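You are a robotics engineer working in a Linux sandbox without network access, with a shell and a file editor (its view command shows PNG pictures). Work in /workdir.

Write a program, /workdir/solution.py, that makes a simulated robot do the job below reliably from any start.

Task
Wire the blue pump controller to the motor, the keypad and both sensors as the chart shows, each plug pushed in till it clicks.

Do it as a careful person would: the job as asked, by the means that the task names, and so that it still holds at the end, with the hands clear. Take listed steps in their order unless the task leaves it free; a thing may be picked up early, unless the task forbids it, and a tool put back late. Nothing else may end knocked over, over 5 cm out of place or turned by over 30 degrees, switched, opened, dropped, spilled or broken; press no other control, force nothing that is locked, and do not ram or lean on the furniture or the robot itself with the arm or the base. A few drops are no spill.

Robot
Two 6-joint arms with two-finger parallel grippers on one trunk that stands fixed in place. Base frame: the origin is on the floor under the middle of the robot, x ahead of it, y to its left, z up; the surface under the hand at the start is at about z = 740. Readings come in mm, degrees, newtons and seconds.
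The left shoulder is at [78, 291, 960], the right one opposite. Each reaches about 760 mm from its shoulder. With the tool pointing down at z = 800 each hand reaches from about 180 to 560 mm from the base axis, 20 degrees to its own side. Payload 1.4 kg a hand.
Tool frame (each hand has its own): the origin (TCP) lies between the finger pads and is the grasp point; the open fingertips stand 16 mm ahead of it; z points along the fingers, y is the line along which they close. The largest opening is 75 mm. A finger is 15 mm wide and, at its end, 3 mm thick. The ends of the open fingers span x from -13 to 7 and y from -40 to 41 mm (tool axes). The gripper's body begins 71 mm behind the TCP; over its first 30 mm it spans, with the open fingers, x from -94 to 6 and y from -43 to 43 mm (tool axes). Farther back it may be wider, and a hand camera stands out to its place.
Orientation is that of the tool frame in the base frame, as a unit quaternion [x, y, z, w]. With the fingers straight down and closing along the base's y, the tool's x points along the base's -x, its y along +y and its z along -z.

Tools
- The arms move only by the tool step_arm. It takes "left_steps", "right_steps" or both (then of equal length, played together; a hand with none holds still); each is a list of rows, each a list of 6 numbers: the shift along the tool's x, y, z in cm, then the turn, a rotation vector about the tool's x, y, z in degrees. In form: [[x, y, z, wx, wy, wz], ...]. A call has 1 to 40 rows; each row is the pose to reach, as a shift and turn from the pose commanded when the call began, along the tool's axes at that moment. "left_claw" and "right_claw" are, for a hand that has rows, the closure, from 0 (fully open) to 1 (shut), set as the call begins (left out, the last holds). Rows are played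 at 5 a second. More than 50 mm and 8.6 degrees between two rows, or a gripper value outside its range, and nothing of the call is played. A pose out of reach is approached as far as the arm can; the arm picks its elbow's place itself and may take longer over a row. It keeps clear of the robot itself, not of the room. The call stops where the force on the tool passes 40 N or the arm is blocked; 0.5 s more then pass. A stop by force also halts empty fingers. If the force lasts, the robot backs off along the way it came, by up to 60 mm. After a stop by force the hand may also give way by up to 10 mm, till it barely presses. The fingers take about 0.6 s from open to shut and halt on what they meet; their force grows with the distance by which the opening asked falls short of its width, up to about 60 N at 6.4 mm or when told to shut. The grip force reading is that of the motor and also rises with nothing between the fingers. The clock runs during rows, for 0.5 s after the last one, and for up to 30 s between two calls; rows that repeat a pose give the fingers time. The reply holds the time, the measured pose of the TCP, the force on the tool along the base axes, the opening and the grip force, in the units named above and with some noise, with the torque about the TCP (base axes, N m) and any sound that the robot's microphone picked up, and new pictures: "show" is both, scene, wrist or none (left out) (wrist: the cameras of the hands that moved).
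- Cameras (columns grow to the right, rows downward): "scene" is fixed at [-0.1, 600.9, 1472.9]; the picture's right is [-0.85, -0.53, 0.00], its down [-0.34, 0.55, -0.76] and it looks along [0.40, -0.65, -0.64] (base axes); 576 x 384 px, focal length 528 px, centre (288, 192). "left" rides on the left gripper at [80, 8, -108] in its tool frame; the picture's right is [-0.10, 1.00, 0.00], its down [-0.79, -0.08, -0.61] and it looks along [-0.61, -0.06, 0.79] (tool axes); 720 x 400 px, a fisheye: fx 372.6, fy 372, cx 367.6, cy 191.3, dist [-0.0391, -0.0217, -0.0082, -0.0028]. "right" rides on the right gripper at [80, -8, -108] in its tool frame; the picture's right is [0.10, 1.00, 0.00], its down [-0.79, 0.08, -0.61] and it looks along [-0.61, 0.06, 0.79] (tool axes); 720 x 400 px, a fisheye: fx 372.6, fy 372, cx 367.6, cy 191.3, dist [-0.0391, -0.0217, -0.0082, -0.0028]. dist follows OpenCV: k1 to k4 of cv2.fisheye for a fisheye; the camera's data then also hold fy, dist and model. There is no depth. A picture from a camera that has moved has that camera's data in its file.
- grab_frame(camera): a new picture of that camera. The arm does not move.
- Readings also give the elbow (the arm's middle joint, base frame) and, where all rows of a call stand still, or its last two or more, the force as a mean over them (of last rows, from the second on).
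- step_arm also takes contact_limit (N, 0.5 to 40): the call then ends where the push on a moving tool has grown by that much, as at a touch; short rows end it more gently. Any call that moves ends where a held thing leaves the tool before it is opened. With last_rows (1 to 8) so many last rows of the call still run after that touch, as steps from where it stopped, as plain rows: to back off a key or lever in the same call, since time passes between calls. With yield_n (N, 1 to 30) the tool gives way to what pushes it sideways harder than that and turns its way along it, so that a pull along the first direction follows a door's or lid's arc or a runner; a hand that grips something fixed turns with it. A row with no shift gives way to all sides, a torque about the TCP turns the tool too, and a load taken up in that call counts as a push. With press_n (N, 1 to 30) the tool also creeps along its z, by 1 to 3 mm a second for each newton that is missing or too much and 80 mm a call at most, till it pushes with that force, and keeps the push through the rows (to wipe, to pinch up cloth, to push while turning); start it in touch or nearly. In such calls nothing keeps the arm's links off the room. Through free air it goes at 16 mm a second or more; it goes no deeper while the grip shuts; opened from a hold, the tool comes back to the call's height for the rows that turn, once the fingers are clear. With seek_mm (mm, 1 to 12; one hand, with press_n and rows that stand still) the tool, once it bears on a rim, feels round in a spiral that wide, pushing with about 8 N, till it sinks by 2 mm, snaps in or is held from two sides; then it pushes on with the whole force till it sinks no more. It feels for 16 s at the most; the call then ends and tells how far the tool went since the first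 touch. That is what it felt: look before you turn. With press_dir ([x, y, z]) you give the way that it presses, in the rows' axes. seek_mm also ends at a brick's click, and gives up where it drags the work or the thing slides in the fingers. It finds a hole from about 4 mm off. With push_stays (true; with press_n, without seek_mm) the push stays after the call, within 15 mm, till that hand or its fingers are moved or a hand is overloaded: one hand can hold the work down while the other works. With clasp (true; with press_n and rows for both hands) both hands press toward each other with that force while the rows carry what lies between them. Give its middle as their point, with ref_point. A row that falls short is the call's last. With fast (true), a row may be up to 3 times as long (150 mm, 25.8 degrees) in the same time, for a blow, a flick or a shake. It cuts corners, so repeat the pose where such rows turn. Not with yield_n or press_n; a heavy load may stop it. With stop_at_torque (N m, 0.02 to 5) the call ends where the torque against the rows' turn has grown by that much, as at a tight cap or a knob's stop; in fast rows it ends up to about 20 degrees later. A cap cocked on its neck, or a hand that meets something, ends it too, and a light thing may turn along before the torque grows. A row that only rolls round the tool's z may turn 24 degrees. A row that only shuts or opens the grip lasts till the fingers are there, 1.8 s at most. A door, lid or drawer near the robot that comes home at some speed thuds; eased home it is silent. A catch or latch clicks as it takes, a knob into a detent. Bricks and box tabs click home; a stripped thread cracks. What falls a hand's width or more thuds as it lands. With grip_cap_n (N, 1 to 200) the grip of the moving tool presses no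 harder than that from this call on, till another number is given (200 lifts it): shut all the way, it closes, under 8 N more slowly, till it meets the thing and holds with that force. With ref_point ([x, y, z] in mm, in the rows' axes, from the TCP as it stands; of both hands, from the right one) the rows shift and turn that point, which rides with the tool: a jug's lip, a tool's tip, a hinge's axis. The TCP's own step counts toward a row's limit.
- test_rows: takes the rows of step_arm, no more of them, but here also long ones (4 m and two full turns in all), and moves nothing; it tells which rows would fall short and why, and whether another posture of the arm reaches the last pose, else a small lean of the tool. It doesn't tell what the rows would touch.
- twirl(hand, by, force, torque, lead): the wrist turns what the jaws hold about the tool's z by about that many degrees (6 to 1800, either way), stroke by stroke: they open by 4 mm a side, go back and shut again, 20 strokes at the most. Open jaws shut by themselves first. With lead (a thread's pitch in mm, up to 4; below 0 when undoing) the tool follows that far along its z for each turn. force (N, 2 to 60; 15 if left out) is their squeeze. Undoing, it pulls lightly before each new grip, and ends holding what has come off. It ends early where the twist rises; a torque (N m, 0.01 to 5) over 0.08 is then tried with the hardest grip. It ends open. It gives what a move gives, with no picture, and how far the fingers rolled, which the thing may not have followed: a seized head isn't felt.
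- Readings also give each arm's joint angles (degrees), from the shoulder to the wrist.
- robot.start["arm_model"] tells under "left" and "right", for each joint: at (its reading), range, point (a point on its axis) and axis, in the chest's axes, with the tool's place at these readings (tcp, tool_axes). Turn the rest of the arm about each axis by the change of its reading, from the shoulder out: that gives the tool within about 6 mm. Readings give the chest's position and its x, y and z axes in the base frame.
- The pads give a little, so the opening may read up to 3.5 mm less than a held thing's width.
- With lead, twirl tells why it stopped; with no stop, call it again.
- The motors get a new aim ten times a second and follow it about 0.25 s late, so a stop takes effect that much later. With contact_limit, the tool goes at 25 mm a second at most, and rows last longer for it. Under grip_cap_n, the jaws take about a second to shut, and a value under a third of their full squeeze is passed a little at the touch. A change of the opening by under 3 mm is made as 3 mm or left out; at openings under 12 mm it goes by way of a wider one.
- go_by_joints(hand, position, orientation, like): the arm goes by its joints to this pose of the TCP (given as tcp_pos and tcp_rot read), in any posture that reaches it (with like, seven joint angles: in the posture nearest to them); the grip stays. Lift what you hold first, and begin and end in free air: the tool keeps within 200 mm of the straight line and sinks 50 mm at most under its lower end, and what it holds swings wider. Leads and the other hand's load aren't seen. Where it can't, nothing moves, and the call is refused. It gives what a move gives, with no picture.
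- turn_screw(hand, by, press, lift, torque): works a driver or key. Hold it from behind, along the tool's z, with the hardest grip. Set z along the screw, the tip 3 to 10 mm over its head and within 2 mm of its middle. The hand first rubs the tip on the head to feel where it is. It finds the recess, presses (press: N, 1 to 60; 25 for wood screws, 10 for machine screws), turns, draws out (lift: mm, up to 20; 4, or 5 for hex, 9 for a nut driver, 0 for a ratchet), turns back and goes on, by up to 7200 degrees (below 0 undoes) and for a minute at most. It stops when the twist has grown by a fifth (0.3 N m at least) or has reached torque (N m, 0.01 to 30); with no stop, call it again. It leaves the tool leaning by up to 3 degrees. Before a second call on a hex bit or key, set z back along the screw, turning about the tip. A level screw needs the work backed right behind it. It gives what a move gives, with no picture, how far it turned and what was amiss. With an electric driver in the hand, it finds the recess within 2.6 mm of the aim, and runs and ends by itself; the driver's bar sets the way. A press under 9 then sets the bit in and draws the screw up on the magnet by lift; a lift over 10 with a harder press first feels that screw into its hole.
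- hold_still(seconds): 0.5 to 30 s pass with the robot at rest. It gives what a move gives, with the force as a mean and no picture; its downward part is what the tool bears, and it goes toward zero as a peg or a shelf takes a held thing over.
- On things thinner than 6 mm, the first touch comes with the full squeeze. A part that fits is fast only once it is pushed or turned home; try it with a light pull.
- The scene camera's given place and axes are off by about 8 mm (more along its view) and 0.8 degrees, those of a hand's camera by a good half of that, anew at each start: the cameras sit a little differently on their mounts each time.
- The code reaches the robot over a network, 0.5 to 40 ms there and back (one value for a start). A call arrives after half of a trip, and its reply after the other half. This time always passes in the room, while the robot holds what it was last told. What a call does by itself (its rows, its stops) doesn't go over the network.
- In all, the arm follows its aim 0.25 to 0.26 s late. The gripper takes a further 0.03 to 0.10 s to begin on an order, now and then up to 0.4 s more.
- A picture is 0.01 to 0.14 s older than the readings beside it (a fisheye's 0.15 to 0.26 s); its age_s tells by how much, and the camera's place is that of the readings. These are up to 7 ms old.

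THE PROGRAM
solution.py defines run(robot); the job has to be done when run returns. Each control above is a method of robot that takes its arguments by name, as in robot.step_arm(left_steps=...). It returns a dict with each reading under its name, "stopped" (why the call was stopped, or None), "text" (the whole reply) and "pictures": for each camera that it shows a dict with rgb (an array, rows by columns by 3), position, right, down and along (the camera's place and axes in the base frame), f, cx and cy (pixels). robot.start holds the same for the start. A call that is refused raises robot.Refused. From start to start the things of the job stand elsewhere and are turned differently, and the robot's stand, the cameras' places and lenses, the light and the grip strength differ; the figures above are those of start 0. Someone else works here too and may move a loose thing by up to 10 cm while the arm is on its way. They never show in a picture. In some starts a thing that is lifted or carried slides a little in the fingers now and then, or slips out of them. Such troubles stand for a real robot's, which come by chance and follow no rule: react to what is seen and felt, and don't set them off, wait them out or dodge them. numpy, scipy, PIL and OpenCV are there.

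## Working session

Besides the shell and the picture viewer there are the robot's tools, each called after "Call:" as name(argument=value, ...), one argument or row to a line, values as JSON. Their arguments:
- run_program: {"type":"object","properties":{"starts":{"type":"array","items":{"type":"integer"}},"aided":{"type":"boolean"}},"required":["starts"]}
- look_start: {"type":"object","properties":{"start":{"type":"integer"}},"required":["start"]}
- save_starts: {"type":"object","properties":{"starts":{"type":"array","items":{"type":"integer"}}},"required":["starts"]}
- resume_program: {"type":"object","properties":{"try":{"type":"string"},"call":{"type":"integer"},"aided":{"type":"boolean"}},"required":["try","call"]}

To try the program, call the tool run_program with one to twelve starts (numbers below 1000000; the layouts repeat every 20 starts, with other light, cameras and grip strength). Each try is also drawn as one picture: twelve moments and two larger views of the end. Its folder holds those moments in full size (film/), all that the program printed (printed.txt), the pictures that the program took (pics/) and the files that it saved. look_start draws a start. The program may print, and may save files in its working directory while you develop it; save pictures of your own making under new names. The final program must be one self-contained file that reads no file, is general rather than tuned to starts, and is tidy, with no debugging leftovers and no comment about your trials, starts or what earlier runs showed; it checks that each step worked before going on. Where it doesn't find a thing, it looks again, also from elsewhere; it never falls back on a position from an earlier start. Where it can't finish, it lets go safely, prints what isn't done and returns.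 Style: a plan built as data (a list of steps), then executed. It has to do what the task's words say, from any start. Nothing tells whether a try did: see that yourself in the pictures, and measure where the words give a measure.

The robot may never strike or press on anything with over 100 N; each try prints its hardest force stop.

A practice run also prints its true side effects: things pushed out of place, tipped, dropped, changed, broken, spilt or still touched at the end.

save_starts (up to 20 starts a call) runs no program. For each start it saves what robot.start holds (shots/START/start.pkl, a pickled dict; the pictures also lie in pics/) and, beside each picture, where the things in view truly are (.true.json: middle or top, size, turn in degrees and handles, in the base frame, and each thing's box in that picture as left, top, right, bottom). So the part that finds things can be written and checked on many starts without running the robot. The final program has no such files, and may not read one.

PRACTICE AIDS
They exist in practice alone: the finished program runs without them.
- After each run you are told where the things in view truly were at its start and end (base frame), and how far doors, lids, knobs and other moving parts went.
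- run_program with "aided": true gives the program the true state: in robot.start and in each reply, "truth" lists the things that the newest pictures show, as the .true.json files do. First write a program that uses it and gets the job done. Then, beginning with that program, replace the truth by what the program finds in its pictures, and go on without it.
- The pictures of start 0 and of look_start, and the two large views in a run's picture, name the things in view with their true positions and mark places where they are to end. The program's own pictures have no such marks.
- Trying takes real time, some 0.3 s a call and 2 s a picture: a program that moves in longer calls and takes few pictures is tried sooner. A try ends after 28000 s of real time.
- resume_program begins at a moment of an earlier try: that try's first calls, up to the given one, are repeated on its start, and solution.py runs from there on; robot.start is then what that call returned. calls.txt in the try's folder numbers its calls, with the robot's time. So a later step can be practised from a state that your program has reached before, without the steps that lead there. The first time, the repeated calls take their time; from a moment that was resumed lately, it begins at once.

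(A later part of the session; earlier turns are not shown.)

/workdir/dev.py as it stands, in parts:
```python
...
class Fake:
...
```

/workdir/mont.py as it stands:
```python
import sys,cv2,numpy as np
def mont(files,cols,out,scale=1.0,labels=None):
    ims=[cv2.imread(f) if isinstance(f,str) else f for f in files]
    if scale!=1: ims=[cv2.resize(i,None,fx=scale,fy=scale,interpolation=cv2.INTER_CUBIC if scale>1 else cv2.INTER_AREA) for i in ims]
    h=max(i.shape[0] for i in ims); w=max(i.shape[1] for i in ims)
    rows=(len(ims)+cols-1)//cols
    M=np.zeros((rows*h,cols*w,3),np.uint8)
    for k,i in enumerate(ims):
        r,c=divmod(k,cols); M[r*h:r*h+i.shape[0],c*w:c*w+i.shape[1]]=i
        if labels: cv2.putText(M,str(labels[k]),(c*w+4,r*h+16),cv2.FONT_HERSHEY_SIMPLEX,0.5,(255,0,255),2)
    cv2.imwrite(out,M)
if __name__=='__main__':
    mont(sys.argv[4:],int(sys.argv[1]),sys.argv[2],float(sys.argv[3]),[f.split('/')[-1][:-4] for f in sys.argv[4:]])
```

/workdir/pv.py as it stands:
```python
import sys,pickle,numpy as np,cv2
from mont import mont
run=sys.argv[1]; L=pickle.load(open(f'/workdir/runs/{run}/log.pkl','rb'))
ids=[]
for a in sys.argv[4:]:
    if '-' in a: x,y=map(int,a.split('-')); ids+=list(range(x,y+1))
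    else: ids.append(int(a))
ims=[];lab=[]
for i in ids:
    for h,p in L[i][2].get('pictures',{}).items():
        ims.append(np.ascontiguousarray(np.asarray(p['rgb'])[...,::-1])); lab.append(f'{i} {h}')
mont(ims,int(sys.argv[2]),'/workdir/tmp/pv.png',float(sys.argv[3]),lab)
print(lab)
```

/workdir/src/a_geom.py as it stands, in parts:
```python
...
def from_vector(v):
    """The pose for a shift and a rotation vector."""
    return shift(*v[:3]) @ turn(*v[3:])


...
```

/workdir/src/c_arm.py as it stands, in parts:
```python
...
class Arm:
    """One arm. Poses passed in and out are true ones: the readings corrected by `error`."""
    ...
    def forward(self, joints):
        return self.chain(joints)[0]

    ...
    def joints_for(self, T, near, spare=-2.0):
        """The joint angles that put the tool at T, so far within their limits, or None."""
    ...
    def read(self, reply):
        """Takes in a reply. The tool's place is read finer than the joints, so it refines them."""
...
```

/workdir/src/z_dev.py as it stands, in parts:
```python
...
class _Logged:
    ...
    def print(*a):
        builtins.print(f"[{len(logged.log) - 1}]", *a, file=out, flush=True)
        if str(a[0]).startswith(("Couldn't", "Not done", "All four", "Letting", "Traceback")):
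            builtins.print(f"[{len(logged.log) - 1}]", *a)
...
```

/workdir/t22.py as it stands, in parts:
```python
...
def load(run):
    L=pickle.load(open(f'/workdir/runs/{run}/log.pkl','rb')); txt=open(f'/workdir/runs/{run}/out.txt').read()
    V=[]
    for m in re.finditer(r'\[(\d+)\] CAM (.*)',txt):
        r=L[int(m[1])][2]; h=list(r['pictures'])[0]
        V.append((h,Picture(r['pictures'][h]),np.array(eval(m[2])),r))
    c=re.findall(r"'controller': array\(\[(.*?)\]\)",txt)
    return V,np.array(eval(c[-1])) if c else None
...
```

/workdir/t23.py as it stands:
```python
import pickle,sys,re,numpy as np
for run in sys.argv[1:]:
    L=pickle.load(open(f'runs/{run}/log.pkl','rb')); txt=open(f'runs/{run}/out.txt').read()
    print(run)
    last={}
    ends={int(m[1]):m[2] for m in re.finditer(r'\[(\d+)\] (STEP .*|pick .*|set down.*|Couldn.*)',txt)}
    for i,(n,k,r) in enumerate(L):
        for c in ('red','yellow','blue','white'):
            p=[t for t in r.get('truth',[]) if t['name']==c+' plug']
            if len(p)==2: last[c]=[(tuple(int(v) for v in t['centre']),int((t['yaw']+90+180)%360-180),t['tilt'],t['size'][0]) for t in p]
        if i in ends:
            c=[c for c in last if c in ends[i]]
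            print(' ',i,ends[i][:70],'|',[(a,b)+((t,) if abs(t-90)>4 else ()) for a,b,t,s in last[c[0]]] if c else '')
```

```bash
cd /workdir && sed -n '/^\[144\] STEP/,/^\[168\]/p' runs/018_start13/out.txt | grep -v "look\|seen" | cut -c1-150; python3 t23.py 018_start13 | grep blue;  python3 pv.py 018_start13 3 0.7 146-168 >/dev/null; sed -n '/^\[106\] STEP/,/^\[131\]/p' runs/018_start0/out.txt | grep -v "look\|seen" | cut -c1-150
```

```text
[144] STEP plug the blue lead into the pressure sensor
[148] hover 0.84 0.91 [ 1.41 -3.08  0.82 -0.92 -1.14  2.81] [ 447.35 -263.68  746.28] 88
[148] pick blue [ 447.35 -263.68  747.  ] 88 right 34 0 0 -12 False
[149] hover 0.79 0.9 [ 0.95 -1.25 -0.66 -4.04  0.36 -0.3 ] [ 448.62 -262.76  746.34] 88
[152] miss [ 0.1  -0.44  0.29 -0.14 -0.14  0.05]
[154] grip 0.76 [ 1.22  0.13  1.15  0.06 -0.37  0.02] 0.79 [ 0.88  0.13  1.56  0.08 -1.37  0.05] 13.2 [-1.39 -0.12 13.3 ]
[154] set down [ 369.16 -234.9   747.  ] 80
[159] hover 0.91 0.81 [-0.43  0.25  0.16 -0.92  1.95  0.17] [ 368.85 -235.28  747.16] 80
[159] pick blue [ 368.85 -235.28  747.  ] 80 right 28 35 8.0 0.0 False
[160] hover 0.9 0.86 [-0.33 -0.27  0.77 -0.7   2.64  0.02] [ 369.06 -235.65  747.77] 80
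[163] miss [-0.37 -0.38  0.33 -0.18  0.09 -0.18]
[165] grip 0.91 [ 0.99  0.17  1.07 -0.04  1.96 -0.07] 0.93 [ 0.18  0.12  1.43 -0.03  3.2  -0.01] 13.0 [-8.3  -0.18  9.84]
[166] lined [ 1.84 -0.62  0.71  0.08  0.49  0.02] [ 0.18 -0.08 -0.24]
[166] grip 0.67 [ 0.85  0.04  1.15 -0.06  1.66 -0.07] 0.7 [-0.3  -0.02  1.68 -0.05  3.   -0.01] 13.0 [-8.11 -0.06  9.79]
[167] lined [ 1.06 -0.53  0.75 -0.01  0.47 -0.18] [-1.   -0.02  0.43]
[167] grip 0.69 [ 0.84  0.04  1.   -0.09  1.8  -0.06] 0.76 [ 0.01 -0.01  1.43 -0.07  3.27 -0.01] 13.0 [-8.13 -0.06  9.92]
[168] lined [-1.56  0.88  0.77 -0.24  0.    0.16] [-0.87 -0.16 -0.24]
  144 STEP plug the blue lead into the pressure sensor | [((413, -265, 747), 89), ((457, -266, 747), 89)]
  148 pick blue [ 447.35 -263.68  747.  ] 88 right 34 0 0 -12 False | [((413, -265, 747), 89), ((457, -266, 747), 89)]
  159 pick blue [ 368.85 -235.28  747.  ] 80 right 28 35 8.0 0.0 False | [((410, -247, 747), 48), ((378, -239, 748), 80)]
  180 STEP plug the blue lead into the controller | [((433, -224, 747), 22), ((474, -290, 785), 0)]
  183 pick blue [ 423.49 -222.35  747.  ] 23 right 34 35 8.0 0.0 False | [((433, -224, 747), 22), ((474, -290, 785), 0)]
  301 STEP see that the blue plug is home in the pressure sensor | [((474, -172, 785), 0), ((474, -290, 785), 0)]
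  302 STEP see that the blue plug is home in the controller | [((474, -172, 785), 0), ((474, -290, 785), 0)]
[106] STEP plug the blue lead into the controller
[110] hover 0.91 0.84 [ 2.    0.17 -1.04  0.94  1.9  -2.31] [420.1   55.66 746.21] 67
[112] hover 0.91 0.9 [-2.37 -0.33  0.32 -0.62 -0.22 -0.69] [419.49  53.35 747.32] 66
[112] pick blue [419.49  53.35 747.  ] 66 left 34 0 0 0 False
[113] hover 0.91 0.9 [ 0.3  -0.15  0.18 -1.23 -0.45  0.09] [419.74  53.56 747.18] 67
[122] miss [ 1.19 -3.18 -2.69  0.4   0.3   0.17]
[124] grip 0.55 [ 1.09 -0.24 -0.2  -0.19 -0.27 -0.01] 0.53 [ 2.26 -0.48 -1.95 -0.21 -3.64 -0.08] 13.0 [-1.92  0.18 17.82]
[124] set down [390.1   70.66 747.  ] 60
[130] hover 0.26 0.36 [-8.56 -5.16 -4.37 -1.38  1.36  2.49] [390.29  60.67 742.63] 62
```

View /workdir/tmp/pv.png

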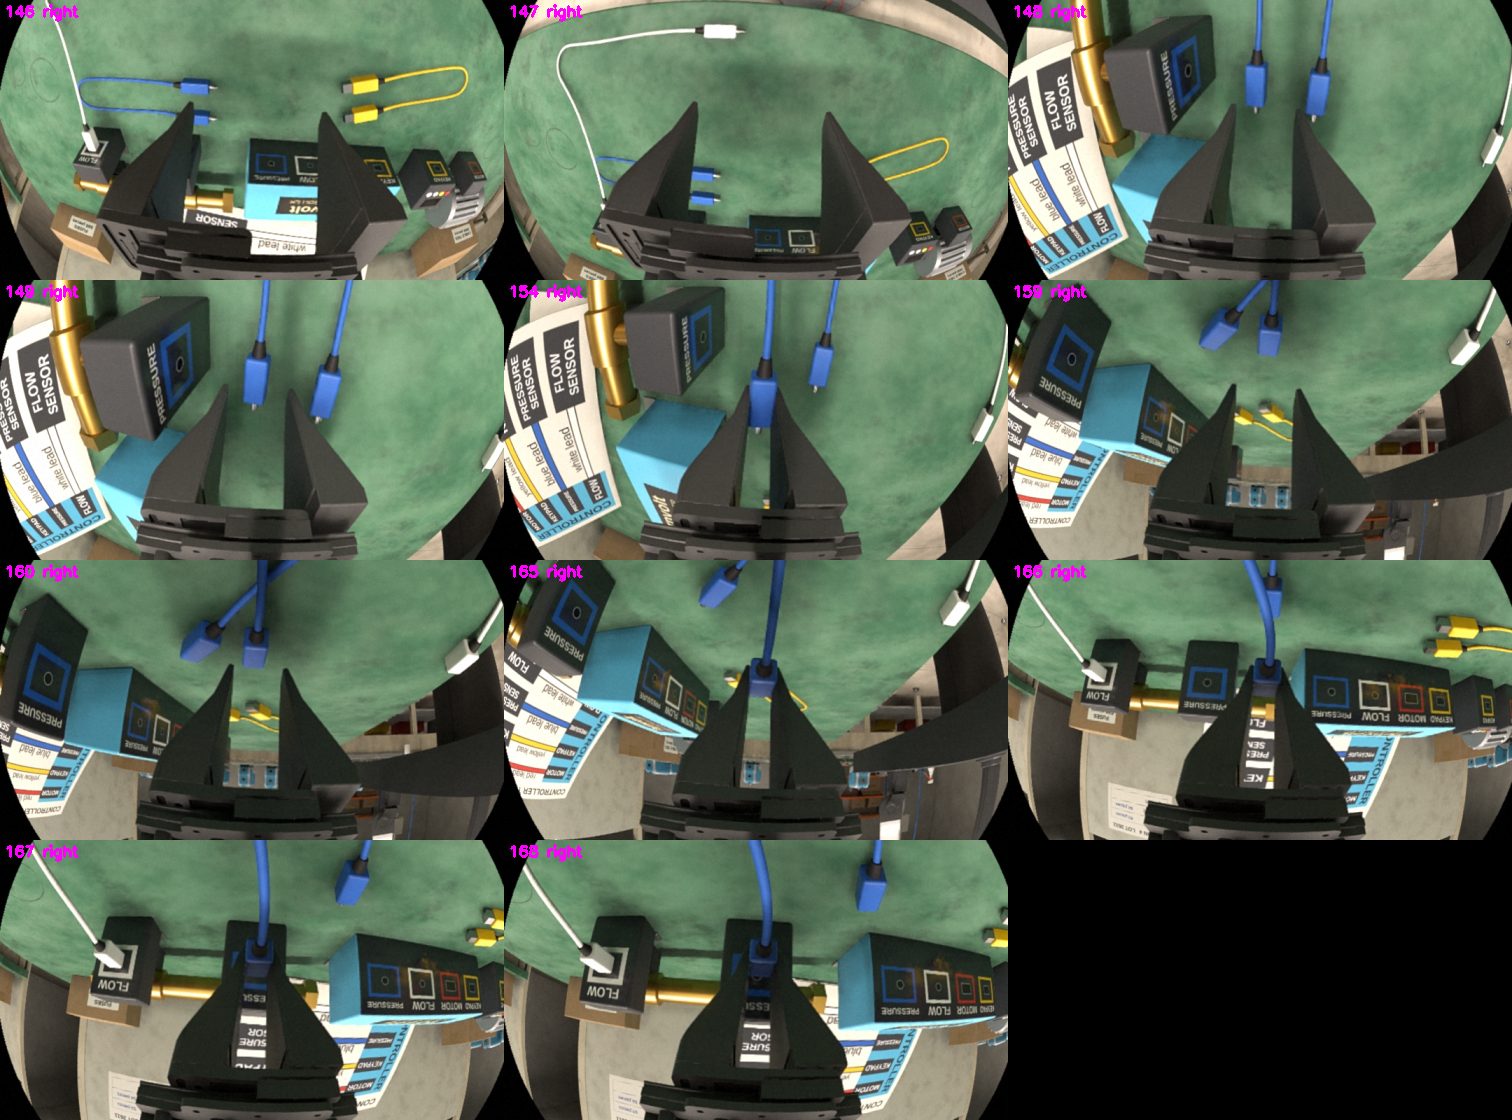

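```bash
cd /workdir && cat > t25.py <<'EOF'
from dev import *
def track(run):
    L=pickle.load(open(f'/workdir/runs/{run}/log.pkl','rb')); f=Fake(L[0][2])
    arms={h:Arm(f,h) for h in('left','right')}
    for i,(name,k,r) in enumerate(L[1:],1):
        if name!='step_arm': continue
        h='left' if 'left_steps' in k else 'right'; a=arms[h]
        T=a.forward(a.command)@from_vector(np.array(k[h+'_steps'][-1])*(10,10,10,1,1,1))
        c0,j0=a.command,a.joints
        a.command=a.joints_for(T,a.command,-20); a.read(r)
        if a.command is None or 'out of reach' in r['text'] or r['stopped']: a.command=a.joints
        yield i,h,a,c0,j0,k,r
if __name__=='__main__':
    for i,h,a,c0,j0,k,r in track(sys.argv[1]):
        if int(sys.argv[2])<=i<=int(sys.argv[3]): print(i,h[0],len(k[h+'_steps']),a.forward(a.joints)[:3,3],'dq',a.joints-j0,'lag',a.command-a.joints,a.force)
EOF
python3 t25.py 018_start0 112 123; python3 t25.py 018_start13 40 50;  python3 t25.py 018_start13 80 90; python3 t25.py 018_start8 137 150
```

```text
112 l 27 [415.59  63.94 802.73] dq [ 46.61  49.23 -27.1  -12.12   3.   113.3 ] lag [ 0.12  0.93 -0.3   0.23 -0.17  0.25] [-0.55 -0.1   0.45]
113 l 4 [415.26  60.93 778.2 ] dq [ 0.38  2.96  0.86 -3.81  0.   -0.5 ] lag [ 0.08  0.8   0.07 -0.06 -0.23 -0.23] [-0.32  0.2   0.66]
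114 l 1 [418.1   61.61 777.09] dq [-0.3   0.31 -0.27 -0.28 -0.1   0.1 ] lag [-0.18  0.59 -0.69  0.08 -0.3   0.08] [-1.  -0.3 -0.3]
115 l 1 [421.54  60.31 780.97] dq [ 0.02 -0.1  -0.88  0.52  0.19 -0.  ] lag [-0.2  -0.84  0.05  0.12  0.05 -0.32] [ 1.3 -0.5  0. ]
116 l 2 [418.22  61.68 777.81] dq [-0.03  0.03  0.81 -0.4  -0.18 -0.1 ] lag [-0.18 -0.98  0.48 -0.23 -0.31 -0.27] [ 0.7 -0.9 -0.2]
117 l 3 [416.36  61.67 763.14] dq [ 0.11  1.46  1.11 -2.48 -0.01  0.1 ] lag [-0.1   0.84  0.07 -0.19  0.16  0.11] [ 0.4  0.8 -0.2]
118 l 1 [417.33  61.16 759.14] dq [ 0.08  0.59 -0.12 -0.61  0.21 -0.1 ] lag [ 0.01  0.72 -0.8  -0.05  0.21 -0.19] [-0.5 -0.2  0.7]
119 l 1 [418.39  58.92 762.2 ] dq [ 0.12 -0.08 -0.63  0.57 -0.21  0.11] lag [ 0.06 -0.26 -0.41  0.14 -0.3   0.2 ] [ 0.2  0.  -0.3]
120 l 1 [416.91  62.95 758.72] dq [-0.34  0.04  0.84 -0.58  0.12 -0.3 ] lag [-0.14 -0.64  0.09 -0.04  0.12  0.04] [-0.6  0.5 -1.2]
121 l 1 [415.68  60.36 760.41] dq [ 0.37 -0.15 -0.17  0.36 -0.03  0.41] lag [ 0.11 -0.65 -0.85  0.36 -0.39  0.12] [-0.7 -0.3 -0.6]
122 l 1 [421.    59.32 763.67] dq [-0.32  0.09 -0.98  0.22 -0.29 -0.3 ] lag [-0.2  -0.11 -0.16 -0.05 -0.12 -0.12] [-0.7 -1.3  0.6]
123 l 4 [421.36  59.47 764.12] dq [-0.07 -0.06  0.01 -0.01 -0.07  0.  ] lag [-0.13 -0.05 -0.17 -0.04 -0.05 -0.12] [-0.09 -0.16  0.36]
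40 r 30 [ 289.03 -139.96  803.14] dq [ 19.69  10.91   5.77 -25.63   3.04 -58.39] lag [-0.08  0.59  0.2  -0.22 -0.28 -0.52] [ 0.16 -0.12  0.55]
41 r 4 [ 292.36 -131.48  777.74] dq [ 0.54  5.3  -0.51 -5.1   0.24  3.69] lag [ 0.13  0.57 -0.82  0.06  0.23  0.48] [-0.69 -0.66  0.33]
42 r 2 [ 290.31 -136.82  776.09] dq [-0.56 -0.53  1.39 -0.79 -0.22 -0.89] lag [-0.48 -0.66 -0.05  0.05 -0.25 -0.53] [ 0.8  0.  -1. ]
43 r 1 [ 295.61 -137.93  778.56] dq [-0.79  0.04 -0.88  0.69 -0.01 -0.6 ] lag [ 0.01 -0.19 -0.27  0.11  0.48 -0.19] [-0.6 -0.2  0. ]
44 r 1 [ 293.36 -137.06  777.66] dq [ 0.53  0.01  0.32 -0.29  0.28  0.51] lag [ 0.4  -0.03  0.51 -0.36  0.32  0.1 ] [ 0.6 -0.5  0.2]
45 r 3 [ 290.37 -135.96  760.17] dq [ 0.4   3.05  0.68 -3.19 -0.3  -0.1 ] lag [ 0.22  0.21  0.56 -0.43 -0.23 -0.34] [ 0.3 -0.4  0.4]
46 r 1 [ 291.51 -139.06  758.56] dq [-0.41  0.13  0.38 -0.53  0.31 -0.3 ] lag [-0.21  0.26  0.3  -0.59  0.19 -0.1 ] [ 1.   0.4 -1. ]
47 r 1 [ 296.01 -134.05  759.51] dq [-0.01 -0.07 -0.48 -0.7  -0.3   0.2 ] lag [-0.22 -0.64 -0.33 -0.05 -0.23  0.31] [ 0.8  0.1 -0.8]
48 r 2 [ 292.29 -139.17  758.86] dq [-0.24 -0.17  0.69  0.33  0.13  0.1 ] lag [ 0.01 -0.59  0.08  0.59  0.35  0.25] [-0.1  0.4 -0.4]
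49 r 1 [ 293.47 -135.92  760.03] dq [ 0.42  0.12 -0.63  0.37  0.09 -0.1 ] lag [ 0.25  0.44 -0.39  0.43  0.21 -0.18] [-0.6 -0.8 -1. ]
50 r 4 [ 293.69 -134.66  760.4 ] dq [ 0.17  0.21 -0.46  0.43  0.02  0.  ] lag [ 0.08  0.24  0.07 -0.    0.19 -0.18] [-0.72 -0.53  0.43]
80 l 13 [299.85 -50.79 806.29] dq [ 12.52  17.07 -33.32  36.19  29.59   7.8 ] lag [ 0.21  0.71 -0.59  0.3   0.21  0.13] [-0.67  1.44  0.06]
81 l 4 [299.85 -48.18 782.19] dq [-0.27  1.68  2.86 -4.73 -0.27 -0.21] lag [-0.28  1.04 -0.19  0.07 -0.23 -0.14] [-0.23  0.22  0.36]
82 l 1 [301.   -45.75 778.64] dq [-0.25  0.84 -0.58  0.59  0.08 -0.3 ] lag [-0.11  0.74 -0.65 -0.07  0.37 -0.1 ] [-0.8  0.6  0.9]
83 l 2 [301.54 -50.99 780.33] dq [ 0.33 -0.11 -0.3  -0.6   0.13  0.2 ] lag [ 0.27 -0.91 -0.46 -0.24  0.25  0.24] [-1.4  0.3 -0.7]
84 l 3 [299.09 -50.95 765.37] dq [ 0.16  1.53  0.91 -2.21 -0.33 -0.1 ] lag [ 0.21  0.63  0.56 -0.4  -0.15  0.1 ] [ 0.5 -0.1  0.6]
85 l 1 [299.39 -46.14 759.76] dq [-0.25  0.33  0.91 -0.75  0.32  0.1 ] lag [-0.26  0.64 -0.22 -0.13  0.25  0.24] [-0.2  0.4  0.8]
86 l 2 [301.75 -48.69 764.41] dq [-0.21 -0.08 -1.13  0.96 -0.3  -0.11] lag [-0.14  0.02 -0.2  -0.31 -0.18  0.05] [-0.9  0.6  0.2]
87 l 1 [299.61 -47.83 760.95] dq [ 0.33  0.07  0.83 -0.86  0.39  0.21] lag [ 0.24 -0.04  0.08 -0.21  0.15  0.14] [-0.2 -0.8  0.3]
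88 l 1 [298.22 -48.47 762.47] dq [ 0.14 -0.12 -0.19  0.47 -0.22 -0.2 ] lag [ 0.16 -0.55 -0.83  0.09 -0.35 -0.2 ] [-0.6 -1.1 -1.6]
89 l 1 [301.46 -50.78 762.23] dq [-0.28 -0.   -0.03 -0.88 -0.1   0.2 ] lag [-0.24 -0.13 -1.09  0.2  -0.13  0.13] [-1.2  1.7 -0.6]
90 l 4 [303.1  -52.97 764.85] dq [-0.04 -0.01 -0.68  0.37  0.01  0.09] lag [-0.2  -0.11 -0.41 -0.17 -0.14  0.04] [-0.3   0.5   0.07]
137 r 32 [ 360.3  -216.87  798.96] dq [-15.46   5.09  17.98 -46.19 -28.52 -83.2 ] lag [-0.13  0.67  0.02 -0.39 -0.28  0.23] [0.18 0.03 0.2 ]
138 r 4 [ 360.47 -212.78  772.52] dq [ 0.9   4.96  1.85 -7.82  0.5   2.3 ] lag [ 0.32  0.45  0.17 -0.29  0.52  0.6 ] [ 0.5  -0.36  0.34]
139 r 1 [ 361.9  -213.15  771.69] dq [-0.01  0.29 -0.18 -0.29  0.2   0.4 ] lag [ 0.33  0.52 -0.64 -0.43  0.46  0.47] [-0.5 -0.5  0.6]
140 r 1 [ 365.91 -211.14  774.72] dq [ 0.3  -0.37 -0.27 -0.29  0.01 -0.1 ] lag [ 0.02 -0.54 -0.47 -0.2  -0.07 -0.3 ] [ 0.   1.1 -0.9]
141 r 2 [ 356.62 -213.51  769.26] dq [-0.38  0.47  0.9   0.41 -0.26 -0.3 ] lag [-0.35  0.42 -0.17  0.21 -0.16 -0.03] [-0.7  0.5  0.5]
142 r 3 [ 367.35 -215.22  775.16] dq [-0.33 -0.5  -1.09 -0.09  0.36  0.21] lag [-0.18 -0.52 -0.18 -0.46  0.2   0.34] [ 0.5 -0.3 -0.7]
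143 r 2 [ 362.03 -211.73  772.2 ] dq [ 0.6   0.22  0.7  -0.51 -0.2   0.5 ] lag [-0.    0.7   0.22 -0.03 -0.33 -0.1 ] [ 0.8 -0.6 -0.3]
144 r 3 [ 359.51 -214.76  756.05] dq [-0.48  3.22  0.69 -3.11 -0.   -0.6 ] lag [-0.14  0.61  0.14 -0.59 -0.01 -0.1 ] [ 0.3 -0.1 -0.3]
145 r 2 [ 359.65 -213.24  755.21] dq [ 0.27  0.31 -0.23 -0.02  0.02  0.29] lag [ 0.21  0.94 -0.63 -1.53  0.32  0.14] [-2.3 -0.9  3.7]
146 r 2 [ 359.89 -213.23  755.16] dq [ 0.    0.09 -0.18  0.22 -0.   -0.1 ] lag [ 0.23  1.08 -0.53 -2.68  0.38 -0.3 ] [-4.1 -1.7  5.3]
147 r 2 [ 359.68 -213.15  755.05] dq [ 0.01 -0.01  0.08 -0.11 -0.01  0.1 ] lag [ 0.25  1.23  0.26 -2.92  0.42 -0.43] [-3.  -2.5  8.5]
148 r 3 [ 359.69 -213.22  754.92] dq [-0.01 -0.01  0.11 -0.19  0.    0.  ] lag [ 0.28  1.38  0.31 -2.73  0.44 -0.56] [-3.7 -2.7 10.1]
149 r 2 [ 359.82 -213.23  754.94] dq [ 0.01  0.02 -0.07  0.11 -0.   -0.2 ] lag [ 0.3   1.52 -0.42 -2.84  0.47 -0.49] [-3.6 -0.8  9.1]
150 r 4 [ 366.91 -212.74  755.33] dq [ 0.01  0.19 -0.01 -1.9   0.1  -0.  ] lag [ 0.29  1.33 -0.41 -0.94  0.38 -0.49] [-2.05 -0.86  5.36]
```

```bash
cd /workdir && cat > t26.py <<'EOF'
from t25 import *
for run in sys.argv[1:]:
    D=[]
    for i,h,a,c0,j0,k,r in track(run):
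        if 'out of reach' in r['text']: break
        if k.get('fast') or np.linalg.norm(a.force)>3: continue
        rows=np.array(k[h+'_steps']); 
        if len(rows)>12 or len(rows)==1 and 0: continue
        D.append(np.r_[a.joints-j0,a.command-a.joints,'show' in k and k['show']!='none',h=='left'])
    D=np.array(D); print(run,len(D))
    for j in range(6):
        dq,lag=D[:,j],D[:,6+j]; s=''
        for lo,hi in((0.25,1.2),(1.2,99)):
            for sg in(1,-1):
                m=(dq*sg>lo)&(dq*sg<hi); s+=f' [{m.sum():3d}] {lag[m].mean() if m.any() else 0:5.2f}±{lag[m].std() if m.any() else 0:.2f}'
        m=abs(dq)<0.1
        print(j,s,' stuck p90',np.percentile(abs(lag[m]),90).round(2))
EOF
python3 t26.py 018_start0 018_start2 018_start8 018_start13
```

```text
018_start0 170
0  [ 25]  0.17±0.08 [ 37] -0.21±0.11 [ 21]  0.17±0.12 [ 15] -0.27±0.07  stuck p90 0.27
1  [ 36]  0.70±0.15 [  1] -0.58±0.00 [ 54]  0.71±0.24 [ 39] -0.73±0.29  stuck p90 0.83
2  [ 22]  0.27±0.30 [ 33] -0.48±0.33 [ 27]  0.21±0.29 [ 60] -0.69±0.37  stuck p90 0.68
3  [ 33]  0.16±0.39 [ 25] -0.22±0.43 [ 51]  0.42±0.31 [ 33] -0.41±0.30  stuck p90 0.97
4  [ 18]  0.22±0.15 [ 28] -0.30±0.19 [  6]  0.39±0.17 [ 29] -0.31±0.15  stuck p90 0.5
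5  [ 14]  0.16±0.13 [ 28] -0.25±0.17 [ 28]  0.32±0.15 [ 15] -0.35±0.15  stuck p90 0.39
018_start2 168
0  [ 24]  0.27±0.13 [ 30] -0.15±0.08 [ 24]  0.28±0.11 [ 19] -0.17±0.08  stuck p90 0.23
1  [ 42]  0.67±0.17 [  6] -0.66±0.30 [ 50]  0.70±0.17 [ 40] -0.68±0.32  stuck p90 0.97
2  [ 17]  0.17±0.30 [ 39] -0.48±0.33 [ 32]  0.26±0.32 [ 57] -0.49±0.28  stuck p90 0.67
3  [ 33]  0.09±0.60 [ 21] -0.39±0.50 [ 54]  0.26±0.31 [ 34] -0.38±0.24  stuck p90 0.94
4  [ 19]  0.33±0.16 [ 26] -0.23±0.14 [ 13]  0.37±0.11 [ 30] -0.31±0.15  stuck p90 0.47
5  [ 19]  0.16±0.15 [ 24] -0.19±0.16 [ 34]  0.38±0.15 [ 19] -0.32±0.16  stuck p90 0.35
018_start8 184
0  [ 27]  0.19±0.13 [ 32] -0.20±0.10 [ 22]  0.26±0.09 [ 18] -0.23±0.13  stuck p90 0.34
1  [ 45]  0.50±0.12 [ 10] -0.51±0.09 [ 54]  0.55±0.20 [ 39] -0.63±0.37  stuck p90 0.83
2  [ 23]  0.22±0.22 [ 37] -0.34±0.21 [ 33]  0.28±0.28 [ 57] -0.40±0.34  stuck p90 0.57
3  [ 32] -0.07±0.41 [ 23] -0.34±0.28 [ 53]  0.18±0.34 [ 37] -0.43±0.28  stuck p90 0.69
4  [ 25]  0.23±0.18 [ 33] -0.26±0.20 [  6]  0.30±0.19 [ 31] -0.37±0.14  stuck p90 0.52
5  [ 24]  0.19±0.19 [ 25] -0.15±0.18 [ 29]  0.32±0.21 [ 18] -0.25±0.18  stuck p90 0.44
018_start13 214
0  [ 34]  0.19±0.15 [ 25] -0.18±0.11 [ 45]  0.18±0.11 [ 43] -0.15±0.12  stuck p90 0.24
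1  [ 30]  0.66±0.21 [ 17]  0.21±0.51 [ 37]  0.63±0.22 [ 90] -0.55±0.27  stuck p90 0.87
2  [ 18]  0.25±0.22 [ 40] -0.50±0.26 [ 78]  0.24±0.25 [ 50] -0.55±0.28  stuck p90 0.61
3  [ 35]  0.09±0.33 [ 25] -0.28±0.28 [ 78]  0.19±0.26 [ 59] -0.34±0.29  stuck p90 0.48
4  [ 28]  0.19±0.15 [ 36] -0.23±0.15 [ 30]  0.17±0.18 [ 57] -0.29±0.12  stuck p90 0.45
5  [ 25]  0.18±0.19 [ 26] -0.22±0.15 [ 50]  0.22±0.17 [ 41] -0.16±0.19  stuck p90 0.34
```

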